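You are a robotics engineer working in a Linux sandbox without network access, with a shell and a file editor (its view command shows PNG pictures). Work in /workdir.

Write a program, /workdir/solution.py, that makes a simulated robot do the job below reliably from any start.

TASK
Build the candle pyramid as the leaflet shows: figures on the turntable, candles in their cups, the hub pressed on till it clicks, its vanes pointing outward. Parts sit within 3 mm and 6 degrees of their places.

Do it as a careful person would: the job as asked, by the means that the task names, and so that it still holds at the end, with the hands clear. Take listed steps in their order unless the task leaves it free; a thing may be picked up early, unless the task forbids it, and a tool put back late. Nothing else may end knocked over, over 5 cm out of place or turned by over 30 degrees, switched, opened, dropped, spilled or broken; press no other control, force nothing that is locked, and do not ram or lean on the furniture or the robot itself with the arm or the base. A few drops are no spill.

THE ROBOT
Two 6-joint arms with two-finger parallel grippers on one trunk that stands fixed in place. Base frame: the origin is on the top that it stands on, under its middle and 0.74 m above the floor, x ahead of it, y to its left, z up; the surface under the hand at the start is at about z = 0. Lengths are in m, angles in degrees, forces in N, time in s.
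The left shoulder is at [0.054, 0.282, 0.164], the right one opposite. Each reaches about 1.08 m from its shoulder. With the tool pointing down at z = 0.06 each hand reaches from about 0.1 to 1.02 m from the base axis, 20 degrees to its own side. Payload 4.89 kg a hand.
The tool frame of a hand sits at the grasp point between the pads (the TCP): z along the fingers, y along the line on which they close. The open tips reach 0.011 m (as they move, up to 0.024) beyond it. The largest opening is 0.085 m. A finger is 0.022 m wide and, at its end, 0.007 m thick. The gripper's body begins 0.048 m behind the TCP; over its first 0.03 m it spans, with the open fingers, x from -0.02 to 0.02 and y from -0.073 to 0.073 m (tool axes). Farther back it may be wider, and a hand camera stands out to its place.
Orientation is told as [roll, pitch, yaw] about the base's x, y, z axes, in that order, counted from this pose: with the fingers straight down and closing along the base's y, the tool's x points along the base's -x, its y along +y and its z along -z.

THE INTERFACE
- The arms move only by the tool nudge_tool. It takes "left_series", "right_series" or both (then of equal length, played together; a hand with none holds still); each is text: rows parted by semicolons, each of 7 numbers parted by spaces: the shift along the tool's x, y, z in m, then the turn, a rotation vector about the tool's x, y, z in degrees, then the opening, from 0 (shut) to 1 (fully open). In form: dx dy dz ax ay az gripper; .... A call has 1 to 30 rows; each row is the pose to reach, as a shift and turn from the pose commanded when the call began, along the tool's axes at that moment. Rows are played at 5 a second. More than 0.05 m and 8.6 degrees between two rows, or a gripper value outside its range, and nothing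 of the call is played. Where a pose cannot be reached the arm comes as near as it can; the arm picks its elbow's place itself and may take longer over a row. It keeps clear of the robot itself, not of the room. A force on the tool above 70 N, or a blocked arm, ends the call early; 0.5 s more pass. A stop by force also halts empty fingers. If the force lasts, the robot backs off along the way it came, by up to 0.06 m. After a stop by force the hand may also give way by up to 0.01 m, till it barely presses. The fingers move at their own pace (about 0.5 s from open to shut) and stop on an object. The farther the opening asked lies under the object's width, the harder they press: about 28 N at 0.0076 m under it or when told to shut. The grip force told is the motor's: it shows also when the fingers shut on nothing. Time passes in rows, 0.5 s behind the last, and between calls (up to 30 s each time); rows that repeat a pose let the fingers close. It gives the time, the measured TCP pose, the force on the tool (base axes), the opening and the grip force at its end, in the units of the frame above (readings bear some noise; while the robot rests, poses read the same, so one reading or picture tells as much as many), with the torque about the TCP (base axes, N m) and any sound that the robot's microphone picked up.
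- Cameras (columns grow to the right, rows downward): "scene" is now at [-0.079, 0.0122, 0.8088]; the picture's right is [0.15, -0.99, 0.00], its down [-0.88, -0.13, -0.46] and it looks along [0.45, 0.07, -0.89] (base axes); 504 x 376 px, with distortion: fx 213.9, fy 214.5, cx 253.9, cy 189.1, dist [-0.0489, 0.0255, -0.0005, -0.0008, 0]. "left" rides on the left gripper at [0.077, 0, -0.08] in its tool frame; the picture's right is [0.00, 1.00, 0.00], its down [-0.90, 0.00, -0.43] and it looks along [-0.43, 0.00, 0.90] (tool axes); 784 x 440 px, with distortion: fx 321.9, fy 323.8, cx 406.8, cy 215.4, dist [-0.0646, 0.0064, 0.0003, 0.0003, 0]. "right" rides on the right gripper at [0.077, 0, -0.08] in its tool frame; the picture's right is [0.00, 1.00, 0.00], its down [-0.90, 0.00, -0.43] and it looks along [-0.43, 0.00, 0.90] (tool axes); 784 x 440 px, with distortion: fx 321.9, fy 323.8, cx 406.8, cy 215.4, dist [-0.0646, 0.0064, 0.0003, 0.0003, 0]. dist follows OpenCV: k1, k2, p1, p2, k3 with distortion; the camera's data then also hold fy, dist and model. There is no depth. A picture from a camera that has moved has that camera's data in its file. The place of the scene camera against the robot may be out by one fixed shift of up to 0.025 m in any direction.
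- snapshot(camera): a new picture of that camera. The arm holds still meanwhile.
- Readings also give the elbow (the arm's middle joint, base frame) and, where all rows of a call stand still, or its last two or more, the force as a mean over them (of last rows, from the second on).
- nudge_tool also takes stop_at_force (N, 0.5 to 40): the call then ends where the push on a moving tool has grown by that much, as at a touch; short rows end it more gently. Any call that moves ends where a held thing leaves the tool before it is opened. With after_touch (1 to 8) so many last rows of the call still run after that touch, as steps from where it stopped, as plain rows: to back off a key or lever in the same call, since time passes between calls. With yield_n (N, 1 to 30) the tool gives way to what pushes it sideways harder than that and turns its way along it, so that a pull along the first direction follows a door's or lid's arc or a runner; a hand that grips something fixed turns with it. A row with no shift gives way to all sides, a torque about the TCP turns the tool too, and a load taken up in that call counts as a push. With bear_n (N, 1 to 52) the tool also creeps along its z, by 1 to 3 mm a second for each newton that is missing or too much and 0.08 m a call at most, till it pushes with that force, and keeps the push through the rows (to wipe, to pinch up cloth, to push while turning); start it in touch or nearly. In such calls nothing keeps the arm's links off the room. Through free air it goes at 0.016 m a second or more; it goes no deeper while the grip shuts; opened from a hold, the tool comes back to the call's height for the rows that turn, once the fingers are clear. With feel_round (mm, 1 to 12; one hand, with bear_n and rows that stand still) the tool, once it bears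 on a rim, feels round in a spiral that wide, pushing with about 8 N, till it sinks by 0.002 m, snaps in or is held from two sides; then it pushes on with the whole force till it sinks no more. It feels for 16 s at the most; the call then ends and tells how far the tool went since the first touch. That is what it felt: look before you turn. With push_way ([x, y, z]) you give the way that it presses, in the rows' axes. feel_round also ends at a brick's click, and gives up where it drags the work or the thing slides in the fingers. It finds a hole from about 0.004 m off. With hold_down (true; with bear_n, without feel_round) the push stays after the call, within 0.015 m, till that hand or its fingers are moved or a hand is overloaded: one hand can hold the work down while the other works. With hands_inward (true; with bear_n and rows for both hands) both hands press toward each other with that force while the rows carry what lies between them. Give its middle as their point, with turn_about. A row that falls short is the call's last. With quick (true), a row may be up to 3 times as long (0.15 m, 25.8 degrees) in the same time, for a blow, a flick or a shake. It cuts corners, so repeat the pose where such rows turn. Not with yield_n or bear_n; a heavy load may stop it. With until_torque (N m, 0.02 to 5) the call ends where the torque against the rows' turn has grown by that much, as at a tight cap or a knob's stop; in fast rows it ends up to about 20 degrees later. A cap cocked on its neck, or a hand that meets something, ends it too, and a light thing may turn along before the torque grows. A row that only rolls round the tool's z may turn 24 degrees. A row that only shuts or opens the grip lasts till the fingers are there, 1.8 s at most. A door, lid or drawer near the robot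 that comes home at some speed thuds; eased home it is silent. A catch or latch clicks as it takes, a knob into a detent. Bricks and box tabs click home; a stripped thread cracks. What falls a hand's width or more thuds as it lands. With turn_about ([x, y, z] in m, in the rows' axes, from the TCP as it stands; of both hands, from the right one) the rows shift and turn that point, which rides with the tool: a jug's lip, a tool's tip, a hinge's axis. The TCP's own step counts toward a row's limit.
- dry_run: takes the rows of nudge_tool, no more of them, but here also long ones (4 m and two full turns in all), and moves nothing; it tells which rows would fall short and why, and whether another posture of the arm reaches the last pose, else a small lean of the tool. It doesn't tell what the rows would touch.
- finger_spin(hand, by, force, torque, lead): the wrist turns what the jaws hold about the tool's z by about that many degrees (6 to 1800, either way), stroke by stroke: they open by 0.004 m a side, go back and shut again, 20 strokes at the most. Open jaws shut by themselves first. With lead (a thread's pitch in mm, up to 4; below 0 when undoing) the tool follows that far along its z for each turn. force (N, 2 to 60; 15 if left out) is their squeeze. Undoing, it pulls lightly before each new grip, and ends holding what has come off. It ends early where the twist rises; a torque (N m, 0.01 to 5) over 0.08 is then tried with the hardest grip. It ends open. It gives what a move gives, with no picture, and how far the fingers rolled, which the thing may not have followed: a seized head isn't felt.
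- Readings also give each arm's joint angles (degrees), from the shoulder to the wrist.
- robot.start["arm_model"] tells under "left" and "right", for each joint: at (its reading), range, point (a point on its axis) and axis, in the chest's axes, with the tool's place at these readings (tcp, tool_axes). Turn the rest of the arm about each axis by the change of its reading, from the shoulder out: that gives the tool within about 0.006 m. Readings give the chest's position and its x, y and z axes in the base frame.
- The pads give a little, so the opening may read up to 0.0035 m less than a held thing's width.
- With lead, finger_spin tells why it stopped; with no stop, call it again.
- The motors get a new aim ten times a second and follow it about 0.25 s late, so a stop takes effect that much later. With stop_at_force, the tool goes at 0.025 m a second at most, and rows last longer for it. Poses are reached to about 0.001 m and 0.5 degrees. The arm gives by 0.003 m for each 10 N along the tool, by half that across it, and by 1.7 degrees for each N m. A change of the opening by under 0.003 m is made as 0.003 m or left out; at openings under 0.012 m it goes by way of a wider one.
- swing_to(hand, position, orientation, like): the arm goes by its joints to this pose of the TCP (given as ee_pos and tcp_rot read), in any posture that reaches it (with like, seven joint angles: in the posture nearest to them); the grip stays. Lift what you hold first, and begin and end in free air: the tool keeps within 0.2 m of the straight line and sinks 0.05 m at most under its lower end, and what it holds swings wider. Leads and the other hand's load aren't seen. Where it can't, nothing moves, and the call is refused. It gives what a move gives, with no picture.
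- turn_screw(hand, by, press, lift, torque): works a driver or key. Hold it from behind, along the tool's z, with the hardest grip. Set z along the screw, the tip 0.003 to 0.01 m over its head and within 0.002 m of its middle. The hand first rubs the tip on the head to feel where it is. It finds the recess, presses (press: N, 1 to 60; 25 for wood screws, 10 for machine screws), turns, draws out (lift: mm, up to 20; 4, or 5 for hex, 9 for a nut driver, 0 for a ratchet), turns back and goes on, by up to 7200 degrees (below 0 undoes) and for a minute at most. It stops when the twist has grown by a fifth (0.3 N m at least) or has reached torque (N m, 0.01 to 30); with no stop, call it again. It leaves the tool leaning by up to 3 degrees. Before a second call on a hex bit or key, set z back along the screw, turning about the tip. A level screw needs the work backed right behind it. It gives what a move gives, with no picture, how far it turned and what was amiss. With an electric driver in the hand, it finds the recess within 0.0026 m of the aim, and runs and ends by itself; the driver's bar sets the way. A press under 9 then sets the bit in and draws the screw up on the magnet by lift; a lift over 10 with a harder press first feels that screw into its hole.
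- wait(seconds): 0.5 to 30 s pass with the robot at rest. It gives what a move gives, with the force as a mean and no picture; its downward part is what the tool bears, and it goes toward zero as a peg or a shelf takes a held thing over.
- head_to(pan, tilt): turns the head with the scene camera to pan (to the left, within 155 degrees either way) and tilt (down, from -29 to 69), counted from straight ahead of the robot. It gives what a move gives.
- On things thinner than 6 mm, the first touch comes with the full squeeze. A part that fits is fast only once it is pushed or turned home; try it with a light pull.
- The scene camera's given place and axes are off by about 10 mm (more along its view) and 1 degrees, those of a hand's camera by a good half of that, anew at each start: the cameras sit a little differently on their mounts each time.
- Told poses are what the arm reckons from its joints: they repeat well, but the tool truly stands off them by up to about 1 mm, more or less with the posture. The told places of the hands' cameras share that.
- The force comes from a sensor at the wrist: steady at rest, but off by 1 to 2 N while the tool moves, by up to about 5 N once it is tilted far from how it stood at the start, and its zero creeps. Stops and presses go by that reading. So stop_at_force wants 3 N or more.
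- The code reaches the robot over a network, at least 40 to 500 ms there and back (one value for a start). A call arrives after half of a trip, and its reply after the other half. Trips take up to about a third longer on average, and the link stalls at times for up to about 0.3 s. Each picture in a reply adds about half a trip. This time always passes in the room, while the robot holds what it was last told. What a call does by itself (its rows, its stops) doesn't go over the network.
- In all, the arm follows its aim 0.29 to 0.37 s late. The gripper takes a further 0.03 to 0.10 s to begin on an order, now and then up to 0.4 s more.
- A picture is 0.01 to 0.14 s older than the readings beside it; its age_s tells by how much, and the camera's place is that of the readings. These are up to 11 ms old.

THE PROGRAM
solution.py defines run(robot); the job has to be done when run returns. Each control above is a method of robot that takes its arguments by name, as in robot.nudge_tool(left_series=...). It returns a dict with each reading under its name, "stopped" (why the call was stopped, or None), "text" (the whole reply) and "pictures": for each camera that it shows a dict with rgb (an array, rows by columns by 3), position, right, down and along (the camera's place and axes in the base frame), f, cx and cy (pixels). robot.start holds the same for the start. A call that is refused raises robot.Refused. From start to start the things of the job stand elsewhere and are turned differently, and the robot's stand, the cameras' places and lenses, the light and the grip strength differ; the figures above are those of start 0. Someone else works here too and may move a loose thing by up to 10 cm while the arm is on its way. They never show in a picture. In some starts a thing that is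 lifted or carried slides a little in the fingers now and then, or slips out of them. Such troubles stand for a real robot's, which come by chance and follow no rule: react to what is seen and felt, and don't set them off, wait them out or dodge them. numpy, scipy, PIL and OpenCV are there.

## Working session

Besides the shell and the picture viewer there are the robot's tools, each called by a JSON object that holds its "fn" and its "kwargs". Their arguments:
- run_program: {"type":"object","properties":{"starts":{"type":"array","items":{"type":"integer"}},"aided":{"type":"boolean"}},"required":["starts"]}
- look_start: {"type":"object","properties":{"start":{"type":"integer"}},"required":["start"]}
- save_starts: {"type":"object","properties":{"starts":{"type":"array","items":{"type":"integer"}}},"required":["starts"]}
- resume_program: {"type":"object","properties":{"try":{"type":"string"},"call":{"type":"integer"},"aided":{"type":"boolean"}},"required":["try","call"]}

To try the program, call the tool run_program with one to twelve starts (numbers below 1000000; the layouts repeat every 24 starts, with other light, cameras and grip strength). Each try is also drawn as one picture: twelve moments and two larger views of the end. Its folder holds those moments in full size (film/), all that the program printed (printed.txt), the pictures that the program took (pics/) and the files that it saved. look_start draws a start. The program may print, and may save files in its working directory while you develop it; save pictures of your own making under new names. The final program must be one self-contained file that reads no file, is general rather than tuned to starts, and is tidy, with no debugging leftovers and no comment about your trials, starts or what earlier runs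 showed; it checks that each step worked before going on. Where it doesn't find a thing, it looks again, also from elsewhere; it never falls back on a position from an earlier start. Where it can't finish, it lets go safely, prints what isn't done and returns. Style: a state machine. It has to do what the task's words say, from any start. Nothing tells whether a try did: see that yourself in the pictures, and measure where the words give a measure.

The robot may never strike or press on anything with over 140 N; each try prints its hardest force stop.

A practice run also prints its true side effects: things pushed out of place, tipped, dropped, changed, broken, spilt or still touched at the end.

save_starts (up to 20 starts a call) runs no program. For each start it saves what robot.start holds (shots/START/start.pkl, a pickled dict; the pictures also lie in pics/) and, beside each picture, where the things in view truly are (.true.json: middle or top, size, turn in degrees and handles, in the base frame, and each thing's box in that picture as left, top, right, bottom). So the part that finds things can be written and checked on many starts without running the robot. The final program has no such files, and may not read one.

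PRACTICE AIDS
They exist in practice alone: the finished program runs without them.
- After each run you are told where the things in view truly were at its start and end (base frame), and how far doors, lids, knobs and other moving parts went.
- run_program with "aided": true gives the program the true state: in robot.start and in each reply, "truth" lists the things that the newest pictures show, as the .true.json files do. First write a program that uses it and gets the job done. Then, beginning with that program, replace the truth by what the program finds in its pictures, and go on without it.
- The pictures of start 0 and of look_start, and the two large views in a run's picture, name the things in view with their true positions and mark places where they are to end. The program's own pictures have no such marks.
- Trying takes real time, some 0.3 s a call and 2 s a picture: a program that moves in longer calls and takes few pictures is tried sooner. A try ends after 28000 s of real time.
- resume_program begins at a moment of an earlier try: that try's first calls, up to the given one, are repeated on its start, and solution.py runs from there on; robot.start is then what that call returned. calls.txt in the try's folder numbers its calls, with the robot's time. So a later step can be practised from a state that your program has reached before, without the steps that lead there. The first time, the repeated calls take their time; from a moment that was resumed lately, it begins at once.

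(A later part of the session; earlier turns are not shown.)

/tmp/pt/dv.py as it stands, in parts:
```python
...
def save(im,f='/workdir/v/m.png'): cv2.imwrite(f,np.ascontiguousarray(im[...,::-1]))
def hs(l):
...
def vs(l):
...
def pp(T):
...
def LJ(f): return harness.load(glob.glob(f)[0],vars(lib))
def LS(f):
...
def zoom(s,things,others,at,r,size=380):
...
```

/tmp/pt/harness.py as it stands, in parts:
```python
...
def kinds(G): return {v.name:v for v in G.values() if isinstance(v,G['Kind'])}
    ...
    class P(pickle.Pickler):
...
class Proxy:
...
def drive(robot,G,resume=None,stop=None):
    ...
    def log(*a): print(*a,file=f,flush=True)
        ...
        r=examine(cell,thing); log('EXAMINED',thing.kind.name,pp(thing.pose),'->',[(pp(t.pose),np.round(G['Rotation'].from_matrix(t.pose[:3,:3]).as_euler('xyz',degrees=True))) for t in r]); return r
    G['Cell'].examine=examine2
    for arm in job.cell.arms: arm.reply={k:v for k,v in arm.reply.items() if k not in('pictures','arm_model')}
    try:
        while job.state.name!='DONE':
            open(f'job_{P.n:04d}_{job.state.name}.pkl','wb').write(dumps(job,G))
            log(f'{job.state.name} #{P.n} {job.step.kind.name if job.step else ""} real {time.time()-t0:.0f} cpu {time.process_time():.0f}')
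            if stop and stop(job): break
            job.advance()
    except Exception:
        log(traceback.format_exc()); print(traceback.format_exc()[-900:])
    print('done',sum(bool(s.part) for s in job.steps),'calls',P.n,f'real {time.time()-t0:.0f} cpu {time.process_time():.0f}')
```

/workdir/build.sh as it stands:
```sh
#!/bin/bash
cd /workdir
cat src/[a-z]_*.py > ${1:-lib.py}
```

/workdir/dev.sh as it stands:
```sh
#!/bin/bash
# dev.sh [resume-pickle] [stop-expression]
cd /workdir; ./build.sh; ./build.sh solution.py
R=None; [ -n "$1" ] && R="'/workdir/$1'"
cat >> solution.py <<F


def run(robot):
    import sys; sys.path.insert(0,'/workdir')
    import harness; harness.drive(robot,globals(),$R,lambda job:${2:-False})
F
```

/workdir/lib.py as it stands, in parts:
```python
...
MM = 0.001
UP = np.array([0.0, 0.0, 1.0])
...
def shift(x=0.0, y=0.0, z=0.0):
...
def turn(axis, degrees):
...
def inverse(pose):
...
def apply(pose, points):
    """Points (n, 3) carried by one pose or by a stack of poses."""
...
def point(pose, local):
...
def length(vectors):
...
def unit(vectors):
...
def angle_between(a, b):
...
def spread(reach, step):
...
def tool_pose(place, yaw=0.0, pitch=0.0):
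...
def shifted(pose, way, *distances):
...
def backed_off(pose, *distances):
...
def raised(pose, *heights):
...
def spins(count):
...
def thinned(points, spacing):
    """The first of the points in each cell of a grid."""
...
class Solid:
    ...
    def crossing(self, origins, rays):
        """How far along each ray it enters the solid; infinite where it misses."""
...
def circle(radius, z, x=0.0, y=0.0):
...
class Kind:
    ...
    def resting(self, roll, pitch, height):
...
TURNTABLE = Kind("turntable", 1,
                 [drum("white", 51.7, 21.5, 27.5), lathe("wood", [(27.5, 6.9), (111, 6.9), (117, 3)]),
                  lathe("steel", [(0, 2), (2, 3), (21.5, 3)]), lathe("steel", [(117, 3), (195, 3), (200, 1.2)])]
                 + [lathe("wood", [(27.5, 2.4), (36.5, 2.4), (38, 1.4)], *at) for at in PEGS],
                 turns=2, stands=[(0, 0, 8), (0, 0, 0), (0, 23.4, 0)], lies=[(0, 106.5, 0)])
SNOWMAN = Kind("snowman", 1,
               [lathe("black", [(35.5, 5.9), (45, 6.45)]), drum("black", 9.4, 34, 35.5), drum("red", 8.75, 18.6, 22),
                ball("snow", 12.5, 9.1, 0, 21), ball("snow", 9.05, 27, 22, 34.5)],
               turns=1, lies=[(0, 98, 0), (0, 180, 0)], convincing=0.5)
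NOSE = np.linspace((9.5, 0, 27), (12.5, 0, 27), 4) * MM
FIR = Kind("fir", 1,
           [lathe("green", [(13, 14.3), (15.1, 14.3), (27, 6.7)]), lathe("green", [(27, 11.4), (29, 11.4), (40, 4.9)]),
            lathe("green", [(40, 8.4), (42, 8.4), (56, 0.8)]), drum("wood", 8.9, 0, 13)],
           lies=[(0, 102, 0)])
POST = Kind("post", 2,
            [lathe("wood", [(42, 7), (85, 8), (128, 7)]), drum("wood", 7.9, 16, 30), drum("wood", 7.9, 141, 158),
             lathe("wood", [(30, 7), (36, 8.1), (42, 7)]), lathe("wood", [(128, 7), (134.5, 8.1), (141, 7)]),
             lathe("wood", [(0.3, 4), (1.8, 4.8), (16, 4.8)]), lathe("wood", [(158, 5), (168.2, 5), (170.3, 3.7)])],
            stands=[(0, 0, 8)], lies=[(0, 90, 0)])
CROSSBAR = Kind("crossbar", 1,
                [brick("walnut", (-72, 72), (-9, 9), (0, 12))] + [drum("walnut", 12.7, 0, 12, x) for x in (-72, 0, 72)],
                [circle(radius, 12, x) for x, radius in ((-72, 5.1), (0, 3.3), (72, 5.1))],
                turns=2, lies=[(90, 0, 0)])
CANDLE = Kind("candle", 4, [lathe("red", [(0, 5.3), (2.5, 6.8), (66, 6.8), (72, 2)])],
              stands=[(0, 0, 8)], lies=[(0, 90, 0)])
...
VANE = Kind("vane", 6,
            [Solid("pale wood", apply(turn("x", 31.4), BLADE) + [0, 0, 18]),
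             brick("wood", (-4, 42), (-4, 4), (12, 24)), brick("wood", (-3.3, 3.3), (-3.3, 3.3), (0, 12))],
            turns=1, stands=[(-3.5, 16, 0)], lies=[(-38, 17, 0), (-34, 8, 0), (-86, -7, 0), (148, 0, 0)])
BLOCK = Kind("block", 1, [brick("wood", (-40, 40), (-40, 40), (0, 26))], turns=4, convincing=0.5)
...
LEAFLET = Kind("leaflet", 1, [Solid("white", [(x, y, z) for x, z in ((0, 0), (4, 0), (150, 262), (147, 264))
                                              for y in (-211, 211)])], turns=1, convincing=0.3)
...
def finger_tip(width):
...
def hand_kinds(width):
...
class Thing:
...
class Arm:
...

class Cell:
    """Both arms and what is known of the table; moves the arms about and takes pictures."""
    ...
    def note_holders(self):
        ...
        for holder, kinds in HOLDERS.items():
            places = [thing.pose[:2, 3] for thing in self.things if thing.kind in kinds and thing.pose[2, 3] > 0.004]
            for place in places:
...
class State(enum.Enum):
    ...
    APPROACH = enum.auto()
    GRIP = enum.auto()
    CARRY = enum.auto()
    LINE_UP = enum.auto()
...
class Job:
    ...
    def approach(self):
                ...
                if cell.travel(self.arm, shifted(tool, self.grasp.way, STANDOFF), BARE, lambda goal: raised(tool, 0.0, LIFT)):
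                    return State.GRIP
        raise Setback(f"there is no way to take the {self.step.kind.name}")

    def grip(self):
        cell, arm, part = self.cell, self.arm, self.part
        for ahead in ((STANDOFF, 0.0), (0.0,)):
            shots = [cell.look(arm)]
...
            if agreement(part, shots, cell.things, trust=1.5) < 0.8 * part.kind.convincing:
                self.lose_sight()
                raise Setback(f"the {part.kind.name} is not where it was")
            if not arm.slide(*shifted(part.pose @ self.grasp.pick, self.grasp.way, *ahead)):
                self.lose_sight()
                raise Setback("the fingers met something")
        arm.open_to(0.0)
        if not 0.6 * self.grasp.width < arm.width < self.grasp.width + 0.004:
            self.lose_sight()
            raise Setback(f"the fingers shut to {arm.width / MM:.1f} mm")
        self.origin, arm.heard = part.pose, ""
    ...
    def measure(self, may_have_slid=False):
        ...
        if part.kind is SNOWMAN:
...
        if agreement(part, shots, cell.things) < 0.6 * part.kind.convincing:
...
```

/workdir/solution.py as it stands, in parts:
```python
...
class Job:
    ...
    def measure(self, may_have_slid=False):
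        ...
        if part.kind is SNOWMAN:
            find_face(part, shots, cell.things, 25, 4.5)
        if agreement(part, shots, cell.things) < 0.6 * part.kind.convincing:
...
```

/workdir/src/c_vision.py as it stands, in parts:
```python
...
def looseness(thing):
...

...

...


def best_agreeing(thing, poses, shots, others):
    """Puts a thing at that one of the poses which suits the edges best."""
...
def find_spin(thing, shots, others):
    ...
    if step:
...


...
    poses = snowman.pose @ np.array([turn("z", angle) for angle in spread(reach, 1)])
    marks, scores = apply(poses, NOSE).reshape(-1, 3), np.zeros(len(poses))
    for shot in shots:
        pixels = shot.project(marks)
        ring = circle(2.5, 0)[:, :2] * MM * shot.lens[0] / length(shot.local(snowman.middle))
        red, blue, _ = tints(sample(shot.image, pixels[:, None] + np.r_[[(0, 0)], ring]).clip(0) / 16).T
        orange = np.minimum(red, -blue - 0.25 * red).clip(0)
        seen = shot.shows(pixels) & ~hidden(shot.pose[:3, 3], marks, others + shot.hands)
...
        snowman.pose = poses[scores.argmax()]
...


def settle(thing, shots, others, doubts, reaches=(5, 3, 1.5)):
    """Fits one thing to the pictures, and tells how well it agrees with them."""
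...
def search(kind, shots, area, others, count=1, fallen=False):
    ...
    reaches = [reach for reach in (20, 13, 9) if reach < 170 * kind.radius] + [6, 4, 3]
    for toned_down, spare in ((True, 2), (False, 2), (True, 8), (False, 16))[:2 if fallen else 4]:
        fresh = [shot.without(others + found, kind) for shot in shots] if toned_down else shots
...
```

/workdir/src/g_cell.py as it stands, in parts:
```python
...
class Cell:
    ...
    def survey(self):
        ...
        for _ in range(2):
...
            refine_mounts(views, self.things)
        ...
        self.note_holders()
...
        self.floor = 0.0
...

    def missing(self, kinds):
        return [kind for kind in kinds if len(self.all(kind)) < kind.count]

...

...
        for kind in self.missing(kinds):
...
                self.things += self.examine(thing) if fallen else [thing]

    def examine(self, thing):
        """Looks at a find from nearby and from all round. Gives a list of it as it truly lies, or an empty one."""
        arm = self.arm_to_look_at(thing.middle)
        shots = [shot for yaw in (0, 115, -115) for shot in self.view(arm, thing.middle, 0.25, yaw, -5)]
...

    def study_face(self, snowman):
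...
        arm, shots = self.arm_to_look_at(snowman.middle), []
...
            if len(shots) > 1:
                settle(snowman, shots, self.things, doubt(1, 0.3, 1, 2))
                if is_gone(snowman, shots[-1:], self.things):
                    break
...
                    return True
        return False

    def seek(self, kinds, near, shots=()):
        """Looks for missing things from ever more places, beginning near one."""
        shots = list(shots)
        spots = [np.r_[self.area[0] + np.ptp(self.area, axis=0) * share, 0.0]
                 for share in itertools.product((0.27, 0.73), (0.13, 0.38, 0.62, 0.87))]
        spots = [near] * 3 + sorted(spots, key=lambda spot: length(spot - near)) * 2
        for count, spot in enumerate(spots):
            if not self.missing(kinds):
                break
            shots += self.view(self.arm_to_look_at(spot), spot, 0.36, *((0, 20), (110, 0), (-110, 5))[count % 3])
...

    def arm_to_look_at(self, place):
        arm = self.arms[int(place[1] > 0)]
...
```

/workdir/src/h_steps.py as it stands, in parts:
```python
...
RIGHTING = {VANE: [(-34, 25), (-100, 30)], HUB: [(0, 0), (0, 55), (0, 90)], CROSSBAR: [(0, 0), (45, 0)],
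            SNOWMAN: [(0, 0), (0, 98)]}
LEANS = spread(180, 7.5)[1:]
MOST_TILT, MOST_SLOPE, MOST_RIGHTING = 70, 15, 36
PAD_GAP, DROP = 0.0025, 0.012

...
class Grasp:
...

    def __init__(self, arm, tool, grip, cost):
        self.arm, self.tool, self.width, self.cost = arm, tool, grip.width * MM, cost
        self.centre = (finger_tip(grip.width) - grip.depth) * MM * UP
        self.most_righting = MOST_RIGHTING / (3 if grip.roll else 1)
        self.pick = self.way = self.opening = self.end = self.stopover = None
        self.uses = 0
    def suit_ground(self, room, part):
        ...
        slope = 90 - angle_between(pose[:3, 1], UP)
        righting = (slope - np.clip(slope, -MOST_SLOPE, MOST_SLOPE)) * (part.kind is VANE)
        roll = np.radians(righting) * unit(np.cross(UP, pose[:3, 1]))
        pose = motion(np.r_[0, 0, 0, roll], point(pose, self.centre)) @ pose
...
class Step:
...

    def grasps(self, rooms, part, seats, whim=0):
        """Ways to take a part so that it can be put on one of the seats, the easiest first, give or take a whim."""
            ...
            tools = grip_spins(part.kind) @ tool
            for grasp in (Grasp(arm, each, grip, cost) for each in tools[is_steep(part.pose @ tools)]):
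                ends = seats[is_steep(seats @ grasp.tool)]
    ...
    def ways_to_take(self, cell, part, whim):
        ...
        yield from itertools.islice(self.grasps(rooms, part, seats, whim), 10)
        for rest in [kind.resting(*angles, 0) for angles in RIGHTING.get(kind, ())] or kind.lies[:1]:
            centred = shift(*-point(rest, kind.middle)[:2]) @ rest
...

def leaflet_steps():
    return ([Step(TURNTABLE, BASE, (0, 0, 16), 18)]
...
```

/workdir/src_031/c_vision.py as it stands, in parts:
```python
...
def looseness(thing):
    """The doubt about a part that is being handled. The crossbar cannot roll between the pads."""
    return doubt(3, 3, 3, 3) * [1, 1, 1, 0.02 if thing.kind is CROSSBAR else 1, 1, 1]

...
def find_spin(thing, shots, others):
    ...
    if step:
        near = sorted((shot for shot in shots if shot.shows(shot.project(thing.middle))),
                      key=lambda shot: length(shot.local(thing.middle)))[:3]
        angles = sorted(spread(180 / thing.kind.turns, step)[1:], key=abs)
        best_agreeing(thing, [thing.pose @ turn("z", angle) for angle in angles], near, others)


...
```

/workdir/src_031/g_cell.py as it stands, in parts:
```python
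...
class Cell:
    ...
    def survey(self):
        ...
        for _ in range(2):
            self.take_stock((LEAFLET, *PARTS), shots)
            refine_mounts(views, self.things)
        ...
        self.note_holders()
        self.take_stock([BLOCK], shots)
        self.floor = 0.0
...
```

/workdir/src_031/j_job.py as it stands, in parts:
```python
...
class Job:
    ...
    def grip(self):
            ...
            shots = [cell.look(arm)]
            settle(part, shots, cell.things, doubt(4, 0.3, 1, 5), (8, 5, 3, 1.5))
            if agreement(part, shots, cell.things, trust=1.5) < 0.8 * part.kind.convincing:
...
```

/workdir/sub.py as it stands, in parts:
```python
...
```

```bash
cd /workdir; export OMP_NUM_THREADS=1; python3 - <<'E'
from sub import sub
s=open('src/c_vision.py').read()
a=s.index('def find_face'); b=s.index('def settle')
s=s[:a]+'''def find_face(snowman, shots, others, reach=180, margin=1.0):
    """Turns the snowman to where an orange spot shows his nose, if that fits better by a margin. Tells if one does."""
    poses = snowman.pose @ np.array([turn("z", angle) for angle in spread(reach, 1)])
    marks, scores = apply(poses, NOSE).reshape(-1, 3), np.zeros(len(poses))
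    for shot in shots:
        pixels = shot.project(marks)
        ring = circle(2.5, 0)[:, :2] * MM * shot.lens[0] / length(shot.local(snowman.middle))
        red, blue, _ = tints(sample(shot.image, pixels[:, None] + np.r_[[(0, 0)], ring]).clip(0) / 16).T
        orange = np.minimum(red, -blue - 0.25 * red).clip(0)
        seen = shot.shows(pixels) & ~hidden(shot.pose[:3, 3], marks, others + shot.hands)
        scores += (((orange[0] - np.median(orange[1:], 0)) * seen).reshape(len(poses), -1).mean(1) - 0.2).clip(0)
    if scores.max() > max(0.08, margin * scores[reach]):
        snowman.pose = poses[scores.argmax()]
    return scores.max() > 0.08


'''+s[b:]
open('src/c_vision.py','w').write(s)
sub('c','''    """The doubt about a part that is being handled. The crossbar cannot roll between the pads."""
    return doubt(3, 3, 3, 3) * [1, 1, 1, 0.02 if thing.kind is CROSSBAR else 1, 1, 1]''','''    """The doubt about a part that is being handled. The crossbar cannot roll in the pads, nor the snowman spin."""
    return doubt(3, 3, 3, 3) * [1, 1, 1, 0.02 if thing.kind is CROSSBAR else 1, 1, 0.02 if thing.kind is SNOWMAN else 1]''')
sub('j','find_face(part, shots, cell.things, 25, 4.5)','find_face(part, shots, cell.things, reach=25, margin=2.0)')
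sub('j','''            settle(part, shots, cell.things, doubt(4, 0.3, 1, 5), (8, 5, 3, 1.5))''','''            settle(part, shots, cell.things, looseness(part) * [1.3, 1.3, 0.1, 0.3, 0.3, 1.7], (8, 5, 3, 1.5))''')
s=open('src/g_cell.py').read()
a=s.index('    def missing'); b=s.index('    def arm_to_look_at')
s=s[:a]+'''    def missing(self, kinds):
        return [kind for kind in kinds if len(self.all(kind)) < kind.count]

    def around(self, place, reach):
        return np.clip(place[:2] + [[-reach], [reach]], *self.area)

    def take_stock(self, kinds, shots, area, fallen=False):
        for kind in self.missing(kinds):
            for thing in search(kind, shots, area, self.things, kind.count - len(self.all(kind)), fallen):
                self.things += self.examine(thing) if fallen else [thing]

    def examine(self, thing):
        """Looks at a find from nearby and from all round. Gives a list of it as it truly lies, or an empty one."""
        arm = self.arm_to_look_at(thing.middle)
        shots = [shot for yaw in (0, 115, -115) for shot in self.view(arm, thing.middle, 0.25, yaw, -5)]
        area = self.around(thing.middle, 0.02 + thing.kind.radius)
        return search(thing.kind, shots, area, self.things, fallen=True) if len(shots) > 1 else [thing]

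    def study_face(self, snowman):
        """Looks at the snowman from above, and then from all round, until it is plain which way he looks."""
        arm, shots = self.arm_to_look_at(snowman.middle), []
        for yaw, pitch in ((0, 20), (115, 5), (-115, 5), (0, -25), (180, -25), (90, -25), (-90, -25)):
            shots += self.view(arm, snowman.middle, 0.17, yaw, pitch)
            if len(shots) > 1:
                settle(snowman, shots, self.things, doubt(1, 0.3, 1, 2))
                if is_gone(snowman, shots[-1:], self.things):
                    break
                if find_face(snowman, shots, self.things):
                    return True
        return False

    def seek(self, kinds, near, shots=()):
        """Looks for missing things from ever more places, beginning near one."""
        shots = list(shots)
        spots = [np.r_[self.area[0] + np.ptp(self.area, axis=0) * share, 0.0]
                 for share in itertools.product((0.27, 0.73), (0.13, 0.38, 0.62, 0.87))]
        spots = [near] * 3 + sorted(spots, key=lambda spot: length(spot - near)) * 2
        for count, spot in enumerate(spots):
            if not self.missing(kinds):
                break
            shots += self.view(self.arm_to_look_at(spot), spot, 0.36, *((0, 20), (110, 0), (-110, 5))[count % 3])
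            if self.floor:
                self.take_stock(kinds, shots, self.area)
            if len(shots) > 1 and (count > 1 or not self.floor):
                self.take_stock(PARTS, best_views(shots, spot, 4), self.around(spot, 0.24), fallen=True)

'''+s[b:]
open('src/g_cell.py','w').write(s)
sub('g','self.take_stock((LEAFLET, *PARTS), shots)','self.take_stock((LEAFLET, *PARTS), shots, self.area)')
sub('g','self.take_stock([BLOCK], shots)','self.take_stock([BLOCK], shots, self.area)')
sub('c','''        near = sorted((shot for shot in shots if shot.shows(shot.project(thing.middle))),
                      key=lambda shot: length(shot.local(thing.middle)))[:3]
        angles = sorted(spread(180 / thing.kind.turns, step)[1:], key=abs)
        best_agreeing(thing, [thing.pose @ turn("z", angle) for angle in angles], near, others)
''','''        poses = [thing.pose @ turn("z", angle) for angle in sorted(spread(180 / thing.kind.turns, step)[1:], key=abs)]
        best_agreeing(thing, poses, best_views(shots, thing.middle, 3), others)
''')
sub('c','''def best_agreeing(''','''def best_views(shots, place, count):
    """So many of the pictures: those that show a place from nearest by."""
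    return sorted(shots, key=lambda shot: length(shot.local(place)) - shot.shows(shot.project(place)))[:count]


def best_agreeing(''')
E
./build.sh; cat > t3.py <<'E'
from dv import *
K=harness.kinds(vars(lib))
D=pickle.load(open('v/seeks.pkl','rb'))
for i in map(int,sys.argv[1:]):
    f,F,k,T=D[i]; j=LJ(f); c=j.cell; o=[]; t0=time.time()
    for n in (2,3)[:1+(len(F)>5)]:
        S=[LS(g) for g in F[:n]]
        R=search(K[k],S,c.around(j.last_seen,.24),c.things,K[k].count-len(c.all(K[k])),True)
        for r in R:
            t=min(T,key=lambda t:length(r.middle-t['centre'])); o.append(f"n{n} off {length(r.middle-t['centre'])*1e3:.0f} tilt {angle_between(r.pose[:3,2],UP):.0f}/{t['tilt']} a{agreement(r,S,c.things):.2f}")
        if R: break
    print(i,k,o or ('MISS',[(t['centre'],t['tilt']) for t in T],j.last_seen.round(2)),f'{time.time()-t0:.0f}s',flush=True)
E
(python3 t3.py 0 9 14 25 26 38 39 52 53 54 55 56 69 70 84 85 89 > v/a.txt &  python3 t3.py 94 96 97 98 101 102 106 107 108 110 111 113 114 115 116 117 118 119 > v/b.txt; wait); cat v/a.txt v/b.txt
```

```text
0 fir ['n2 off 1 tilt 0/0 a0.84'] 1s
9 fir ['n2 off 1 tilt 1/0 a0.87'] 1s
14 vane ['n2 off 1 tilt 39/40 a0.90'] 2s
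94 vane ['n2 off 2 tilt 33/34 a0.89'] 2s
96 vane ['n2 off 1 tilt 17/18 a0.86'] 2s
97 vane ['n2 off 1 tilt 38/38 a0.83'] 2s
98 vane ['n2 off 2 tilt 131/130 a0.90'] 2s
101 candle ['n2 off 6 tilt 74/89 a0.63'] 1s
102 candle ['n2 off 1 tilt 115/114 a0.88'] 1s
106 vane ['n2 off 1 tilt 138/138 a0.86'] 2s
107 fir ['n2 off 1 tilt 101/102 a0.79'] 1s
108 crossbar ['n2 off 2 tilt 13/15 a0.80'] 2s
110 vane ['n2 off 2 tilt 168/166 a0.85'] 1s
111 vane ['n2 off 2 tilt 63/64 a0.80'] 3s
113 vane ['n2 off 2 tilt 24/25 a0.90'] 4s
114 fir ['n2 off 1 tilt 101/102 a0.84'] 1s
115 candle ['n2 off 2 tilt 1/0 a0.79'] 1s
116 vane ['n2 off 2 tilt 32/34 a0.88'] 2s
117 vane ['n2 off 2 tilt 136/130 a0.87'] 2sTraceback (most recent call last):
  File "/workdir/t3.py", line 8, in <module>
    R=search(K[k],S,c.around(j.last_seen,.24),c.things,K[k].count-len(c.all(K[k])),True)
  File "/workdir/lib.py", line 781, in search
    things = [thing for rest in rests for thing in guesses(kind, rest, fresh, area, kind.count + spare)]
                                                   ~~~~~~~^^^^^^^^^^^^^^^^^^^^^^^^^^^^^^^^^^^^^^^^^^^^^
  File "/workdir/lib.py", line 682, in guesses
    scores = resemblance(kind, poses, shots) if len(poses) else np.zeros(1)
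             ~~~~~~~~~~~^^^^^^^^^^^^^^^^^^^^
  File "/workdir/lib.py", line 649, in resemblance
    like, shown = shot.glance(colour, points)
                  ~~~~~~~~~~~^^^^^^^^^^^^^^^^
  File "/workdir/lib.py", line 448, in glance
    return self.likeness[colour].take(index) / np.float32(255), self.open_view.take(index)
           ~~~~~~~~~~~~~^^^^^^^^
KeyError: 'table'
Traceback (most recent call last):
  File "/workdir/t3.py", line 8, in <module>
    R=search(K[k],S,c.around(j.last_seen,.24),c.things,K[k].count-len(c.all(K[k])),True)
  File "/workdir/lib.py", line 781, in search
    things = [thing for rest in rests for thing in guesses(kind, rest, fresh, area, kind.count + spare)]
                                                   ~~~~~~~^^^^^^^^^^^^^^^^^^^^^^^^^^^^^^^^^^^^^^^^^^^^^
  File "/workdir/lib.py", line 682, in guesses
    scores = resemblance(kind, poses, shots) if len(poses) else np.zeros(1)
             ~~~~~~~~~~~^^^^^^^^^^^^^^^^^^^^
  File "/workdir/lib.py", line 649, in resemblance
    like, shown = shot.glance(colour, points)
                  ~~~~~~~~~~~^^^^^^^^^^^^^^^^
  File "/workdir/lib.py", line 448, in glance
    return self.likeness[colour].take(index) / np.float32(255), self.open_view.take(index)
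           ~~~~~~~~~~~~~^^^^^^^^
KeyError: 'table'
```

```bash
cd /workdir; export OMP_NUM_THREADS=1; python3 - <<'E'
from sub import sub
sub('c','''        result = copy.copy(self)
        result.likeness = {solid.colour: self.likeness[solid.colour].copy() for solid in kind.solids}
        for thing in things:
            for loop, colour in self.loops(thing):
                if colour in result.likeness:
                    corners = np.rint(self.project(apply(thing.pose, loop)).clip(-5000, 5000)).astype(np.int32)
                    cv2.fillPoly(result.likeness[colour], [corners], 90)
        return result
''','''        result, toned = copy.copy(self), {solid.colour: self.likeness[solid.colour].copy() for solid in kind.solids}
        for thing in things:
            for loop, colour in self.loops(thing):
                if colour in toned:
                    corners = np.rint(self.project(apply(thing.pose, loop)).clip(-5000, 5000)).astype(np.int32)
                    cv2.fillPoly(toned[colour], [corners], 90)
        result.likeness = self.likeness | toned
        return result
''')
sub('g','np.clip(place[:2] + [[-reach], [reach]], *self.area)','np.clip(place[:2].clip(*self.area) + [[-reach], [reach]], *self.area)')
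E
./build.sh; (python3 t3.py 25 26 38 39 52 53 54 55 56 69 70 84 85 89 > v/a.txt &  python3 t3.py 118 119 5 > v/b.txt; wait); cat v/a.txt v/b.txt
cat > t.py <<'E'
from dv import *
D=pickle.load(open('v/seeks.pkl','rb'))
f,F,k,T=D[99]; c=LJ(f).cell; at=np.array(T[0]['centre'])
S=best_views([LS(g) for g in D[97][1][:2]+F],at,4)
R=search(VANE,S,c.around(at,.24),c.things,1,True); print([pp(r.pose) for r in R],[r.middle for r in R],at)
save(hs([zoom(s,R,c.things,at,.08) for s in S]))
E
python3 t.py
```

```text
25 snowman ['n2 off 2 tilt 2/0 a0.72'] 2s
26 snowman ['n2 off 1 tilt 1/0 a0.70'] 2s
38 fir ['n2 off 2 tilt 1/0 a0.87'] 1s
39 vane ['n2 off 2 tilt 46/46 a0.76'] 2s
52 turntable ['n2 off 1 tilt 23/23 a0.89'] 3s
53 fir ['n2 off 1 tilt 0/0 a0.85'] 0s
54 fir ['n2 off 1 tilt 103/102 a0.81'] 1s
55 post ['n2 off 3 tilt 1/0 a0.76'] 2s
56 crossbar ['n2 off 2 tilt 2/0 a0.96'] 2s
69 vane ['n2 off 1 tilt 38/37 a0.81'] 1s
70 crossbar ['n2 off 1 tilt 1/0 a0.95'] 2s
84 snowman ['n2 off 1 tilt 1/0 a0.73'] 2s
85 snowman ['n2 off 1 tilt 1/0 a0.71'] 2s
89 fir ['n2 off 2 tilt 1/0 a0.79'] 0s
118 snowman ['n3 off 2 tilt 97/96 a0.66'] 6s
119 snowman ['n2 off 1 tilt 0/0 a0.75'] 2s
5 post ('MISS', [([0.37, 0.07, 0.034], 92)], array([ 0.41, -0.49,  0.01])) 10s
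['[87.6 -144.5 5.6] yaw 4.3 tilt 88.5'] [array([ 0.1313, -0.1267,  0.0249])] [ 0.131 -0.126  0.024]
```

View /workdir/v/m.png

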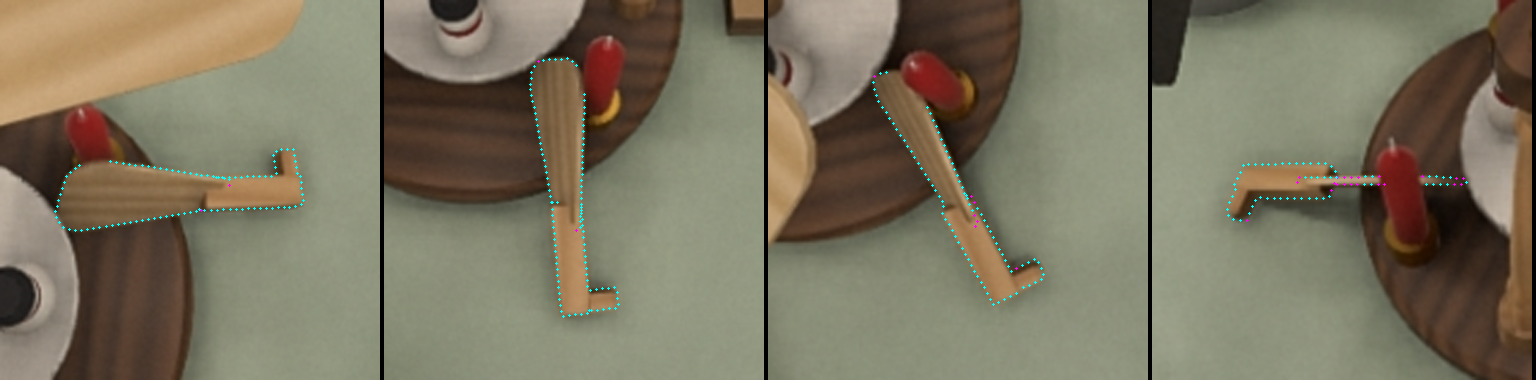

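```bash
cd /workdir; export OMP_NUM_THREADS=1; python3 - <<'E'
from sub import sub
sub('c','[:2 if fallen else 4]','[:3 if fallen else 4]')
sub('h','''        self.most_righting = MOST_RIGHTING / (3 if grip.roll else 1)
''','''        self.most_righting = MOST_RIGHTING / (3 if grip.roll else 1) + 19 * roughly
''')
sub('h','def __init__(self, arm, tool, grip, cost):','def __init__(self, arm, tool, grip, cost, roughly=False):')
sub('h','''        righting = (slope - np.clip(slope, -MOST_SLOPE, MOST_SLOPE)) * (part.kind is VANE)
''','''        most_slope = np.interp(point(pose, self.centre)[2], (0.007, 0.014), (0, MOST_SLOPE))
        righting = (slope - np.clip(slope, -most_slope, most_slope)) * (part.kind is VANE)
''')
sub('h','def grasps(self, rooms, part, seats, whim=0):','def grasps(self, rooms, part, seats, whim=0, roughly=False):')
sub('h','Grasp(arm, each, grip, cost) for','Grasp(arm, each, grip, cost, roughly) for')
s=open('src/h_steps.py').read()
a=s.index('        for rest in [kind.resting'); b=s.index('def leaflet_steps')
s=s[:a]+'''        if not any(self.grasps(rooms, part, np.array(raised(part.pose, 0.02, 0.15, 0.3)), roughly=True)):
            return
        x, y, z = part.pose[2, :3]
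        as_it_lies = np.degrees([np.arctan2(y, z), np.arctan2(-x, np.hypot(y, z))])
        for angles in [*RIGHTING[kind], as_it_lies]:
            rest = kind.resting(*angles, 0)
            centred = shift(*-point(rest, kind.middle)[:2]) @ rest
            stopovers = [shift(*spot) @ spin @ centred for spot in cell.free_spots(part) for spin in spins(8)]
            for stopover in sorted(stopovers, key=lambda pose: -self.ease(rooms, Thing(kind, pose), seats)):
                ends = shift(z=DROP) @ stopover @ grip_spins(kind)
                for grasp in itertools.islice(self.grasps(rooms, part, ends, whim, roughly=True), 2):
                    grasp.stopover = shift(z=-DROP) @ grasp.end
                    yield grasp


def drags(cell, part):
    """Ways to draw a wedged part into the open under the shut fingers: the arm, where it touches, and the way."""
    rooms, skin = cell.rooms(part), apply(part.pose, part.kind.skin)
    taken = cKDTree(np.concatenate(skin_beads(thing for thing in cell.things if thing is not part))[:, :3])
    ways = [way for way in unit(circle(1, 0)) if rooms[cell.arms[0]].wall_gaps(part.middle + 2 * DRAG * way) > 0]
    ways.sort(key=lambda way: -np.prod([taken.query(skin + way * far)[0].min() for far in np.linspace(0, DRAG, 7)]))
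    places = sorted(thinned(np.array([solid.middle for solid in part.kind.solids]), 0.012),
                    key=lambda place: length(place - part.kind.middle))
    for way, pitch, place, yaw in itertools.product(ways[:5], (0, -20, 20, -40), places, spread(180, 30)[1:]):
        tool = tool_pose(point(part.pose, place) + 0.05 * UP, yaw, pitch) @ shift(z=-finger_tip(0) * MM)
        gap = min(solid.crossing(apply(inverse(tool), skin), tool[None, 2, :3]).min() for solid in hand_kinds(0)[0].solids)
        touch = shift(z=-min(gap, 0.05)) @ tool
        for arm, room in rooms.items():
            if room.strain(shifted(touch, way, 0.0, DRAG / 2, DRAG) + backed_off(touch, STANDOFF), 0.0) < np.inf:
                yield arm, touch, way


'''+s[b:]
open('src/h_steps.py','w').write(s)
sub('h','''            SNOWMAN: [(0, 0), (0, 98)]}''','''            SNOWMAN: [(0, 0), (0, 98)], FIR: [(0, 102)], TURNTABLE: [(0, 106.5)], POST: [(0, 90)], CANDLE: [(0, 90)]}''')
sub('h','PAD_GAP, DROP = 0.0025, 0.012','PAD_GAP, DROP, DRAG = 0.0025, 0.012, 0.06')
sub('j','''    GRIP = enum.auto()
''','''    DRAG = enum.auto()
    GRIP = enum.auto()
''')
sub('j','''                    return State.GRIP
        raise Setback(f"there is no way to take the {self.step.kind.name}")
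''','''                    return State.GRIP
            if not is_in_holder(self.part):
                return State.DRAG
        raise Setback(f"there is no way to take the {self.step.kind.name}")

    def drag(self):
        """Draws a part out of a place that is too narrow for the open fingers."""
        self.setbacks[self.step] += 1
        for arm, touch, way in itertools.islice(drags(self.cell, self.part), 20):
            arm.open_to(0.0)
            if self.cell.travel(arm, backed_off(*raised(touch, 0.006), STANDOFF), BARE):
                if arm.slide(*raised(touch, 0.006), force=TOUCH) and not arm.slide(*raised(touch, -0.005), pace=MM, force=TOUCH):
                    arm.slide(*shifted(*raised(arm.aim, -0.002), way, 0.0, DRAG), pace=0.003, force=2 * NUDGE)
                    arm.slide(*raised(arm.aim, 0.01), pace=MM, force=2 * NUDGE)
                self.lose_sight()
                return State.RECOVER
        raise Setback(f"the {self.part.kind.name} is out of reach")
''')
sub('g','''            places = [thing.pose[:2, 3] for thing in self.things if thing.kind in kinds and thing.pose[2, 3] > 0.004]''','''            places = [thing.pose[:2, 3] for thing in self.things if thing.kind in kinds and is_in_holder(thing)]''')
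sub('g','''class Cell:''','''def is_in_holder(thing):
    return thing.pose[2, 3] > 0.004 and angle_between(thing.pose[:3, 2], UP) < 25


class Cell:''')
E
./build.sh; cat > t5.py <<'E'
from dv import *
import pk,top
I=[]; eul=lambda T:np.round(Rotation.from_matrix(T[:3,:3]).as_euler('xyz',degrees=True))
for s,f,j,p in pk.cases():
    if f[-17:-13] not in sys.argv[1:]: continue
    c=j.cell; t0=time.time(); g=next(j.step.ways_to_take(c,p,0),None); t1=time.time(); d=next(drags(c,p),None); ex=[]
    print(s,f[-17:-13],p.kind.name,eul(p.pose),'grasp',g and (g.arm.side,round(g.cost,1),g.width,g.stopover is not None and eul(g.stopover)),f'{t1-t0:.0f}s','drag',d and (d[0].side,pp(d[1]),d[2].round(1)),f'{time.time()-t1:.0f}s',flush=True)
    if d: ex=[Thing(hand_kinds(0)[0],d[1]),Thing(p.kind,shifted(p.pose,d[2],DRAG)[0])]
    save(top.local(c.things,p,ex,s=1200,label=f'{s} {f[-17:-13]}'),f'v/d{f[-17:-13]}.png')
E
(timeout 550 python3 t5.py 0161 0167 0300 0510 0593 > v/a.txt 2>&1 & timeout 550 python3 t5.py 0718 0606 0692 0770 0720 > v/b.txt 2>&1; wait); cat v/a.txt v/b.txt
python3 -c "
from dv import *
I=[cv2.imread(f)[...,::-1] for f in sorted(glob.glob('v/d0???.png'))]; save(vs([hs(I[:5]),hs(I[5:])]))"
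```

```text
94 0161 fir [-141.   75. -157.] grasp None 2s drag ('right', '[356.6 117.4 52.4] yaw 30.0 tilt 180.0', array([-0.9,  0.4,  0. ])) 0s
97 0167 fir [ 134.   73. -157.] grasp None 1s drag ('right', '[460.4 150.1 46.5] yaw 60.0 tilt 180.0', array([0.4, 0.9, 0. ])) 0s
102 0300 candle [-82.  80. 131.] grasp None 50s drag ('right', '[346.9 -23.4 80.9] yaw -0.0 tilt 140.0', array([0.7, 0.7, 0. ])) 1s
96 0510 vane [168.  -1. 173.] grasp ('right', np.float64(9.2), 0.008, array([-100.,   30.,  180.])) 26s drag ('right', '[267.9 -99.4 36.1] yaw 60.0 tilt 180.0', array([1., 0., 0.])) 0s
96 0593 vane [-62.   2. -86.] grasp ('left', np.float64(6.4), 0.008, array([-34.,  25., -45.])) 23s drag ('right', '[294.6 -134.2 40.9] yaw 60.0 tilt 180.0', array([1., 0., 0.])) 0s
96 0718 vane [-21.  10. -48.] grasp None 7s drag ('right', '[289.2 -82.4 47.0] yaw 60.0 tilt 180.0', array([1., 0., 0.])) 0s
98 0606 vane [-34.   8. -65.] grasp None 5s drag ('right', '[494.5 -95.7 34.1] yaw 180.0 tilt 180.0', array([ 0.4, -0.9,  0. ])) 0s
98 0692 vane [131.   0. -73.] grasp None 0s drag ('right', '[299.0 -102.9 34.8] yaw -150.0 tilt 180.0', array([-0.9, -0.4,  0. ])) 0s
101 0770 vane [129.  -1.  86.] grasp None 0s drag ('right', '[429.7 -106.4 38.8] yaw 60.0 tilt 160.0', array([-1.,  0.,  0.])) 0s
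103 0720 vane [138.  -0.  26.] grasp None 0s drag None 6s
```

View /workdir/v/m.png

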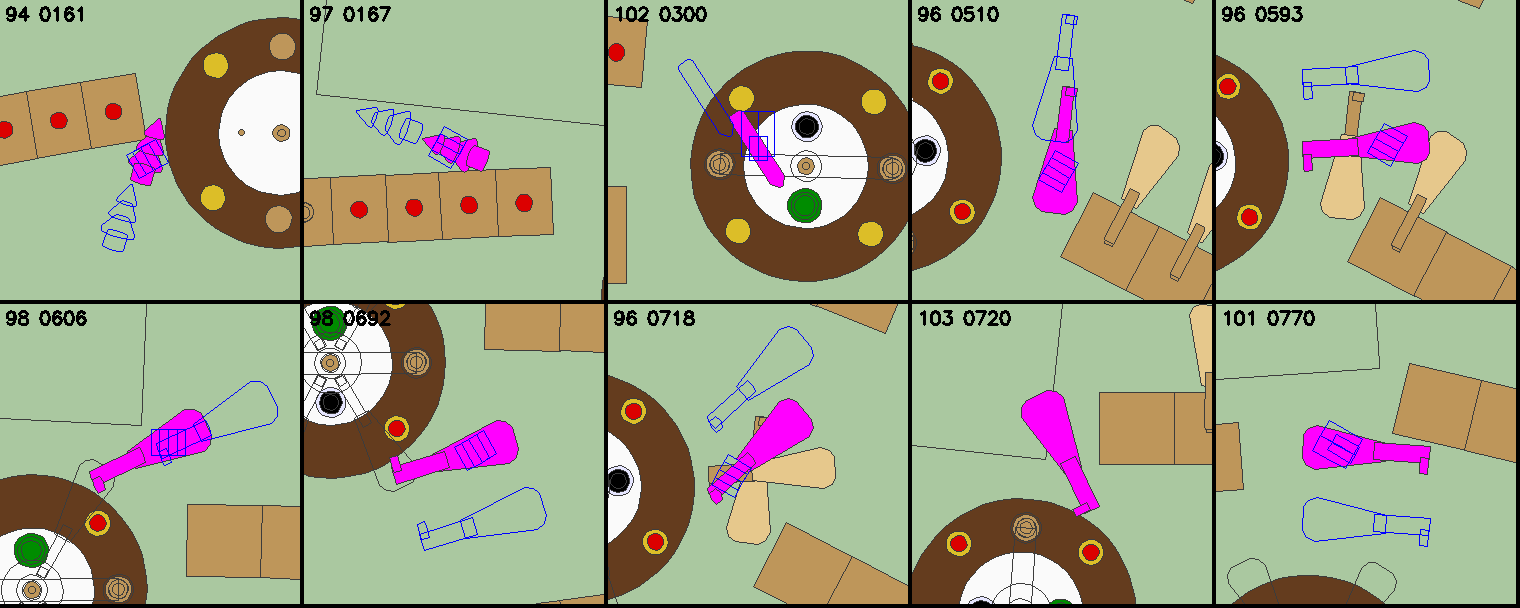

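```bash
cd /workdir; export OMP_NUM_THREADS=1; python3 - <<'E'
from sub import sub
sub('h','itertools.product(ways[:5], (0, -20, 20, -40), places,','itertools.product(ways[:8], (0, -20, 20, -35, -50), places,')
sub('harness.py','''            if stop and stop(job): break
''','''            if stop and stop(job): break
            if os.path.exists('/workdir/scen.txt'):
                import scen
                if scen.step(job,G,P,log): break
''')
sub('harness.py','''    G['Cell'].examine=examine2
''','''    G['Cell'].examine=examine2
    grip=G['Job'].grip; eul=lambda T:np.round(G['Rotation'].from_matrix(T[:3,:3]).as_euler('xyz',degrees=True))
    def grip2(job):
        g=job.grasp; log('GRASP',g.arm.side,f'cost {g.cost:.1f} w {g.width}','pick',pp(job.part.pose@g.pick),'stopover',g.stopover is not None and (g.stopover[:2,3].round(2),eul(g.stopover))); return grip(job)
    G['Job'].grip=grip2
''')
open('scen.py','w').write('''import numpy as np,os
S={}
def step(job,G,P,log):
    c=job.cell
    if job.state.name=='CHOOSE' and not S:
        cfg=eval(open('/workdir/scen.txt').read()); b=c.base.pose[:2,3]
        kind=G[min(cfg['kinds'].items(),key=lambda e:np.hypot(*(b-e[0])))[1]]
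        S.update(rng=np.random.default_rng(int(b[0]*1e6)),cfg=cfg,drag=False); log('SCEN',kind.name,os.getcwd())
        job.steps=[G['Step'](kind,G['BASE'],(0,0,200 if kind.name in('vane','hub') else 60),10)]
        world=G['Thing'](G['BASE'],np.eye(4))
        for t in c.all(kind)[1:]: t.attach(world)
    if not S: return
    rng=S['rng']
    if job.state.name=='APPROACH' and S['drag']:
        S['drag']=False; job.state=G['State'].DRAG; c.park_both(); log('FORCED DRAG')
    if job.state.name=='CARRY':
        log('RECOVERED after',job.setbacks[job.step]); print('recovered',job.step.kind.name,job.setbacks[job.step])
        if P.n>S['cfg']['calls']-100: return True
        arm=job.arm; job.setbacks.clear(); c.park(c.other(arm))
        def goals():
            for _ in range(300):
                at=c.base.pose[:2,3]+rng.uniform(.1,.2)*G['unit'](rng.normal(size=2))
                if at[0]>.15: yield job.tool_for(G['shift'](*at,rng.uniform(.1,.22))@G['turn']('z',rng.uniform(0,360))@G['turn']('y',rng.uniform(-10,10)))
        c.travel(arm,goals()); log('FORCED DROP',job.part.pose[:3,3].round(3))
        arm.open_to(arm.width+.012); job.state=G['State'].RECOVER; S['drag']=rng.random()<S['cfg']['drag']
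    return P.n>S['cfg']['calls']
''')
open('scen.txt','w').write(repr(dict(calls=520,drag=.6,kinds={(.379,-.029):'VANE',(.253,-.05):'VANE',(.226,-.012):'VANE',(.204,-.082):'VANE',(.266,-.006):'FIR',(.379,.008):'CANDLE',(.275,.085):'SNOWMAN',(.281,.045):'POST'})))
E
./dev.sh
```

```text
(no output)
```

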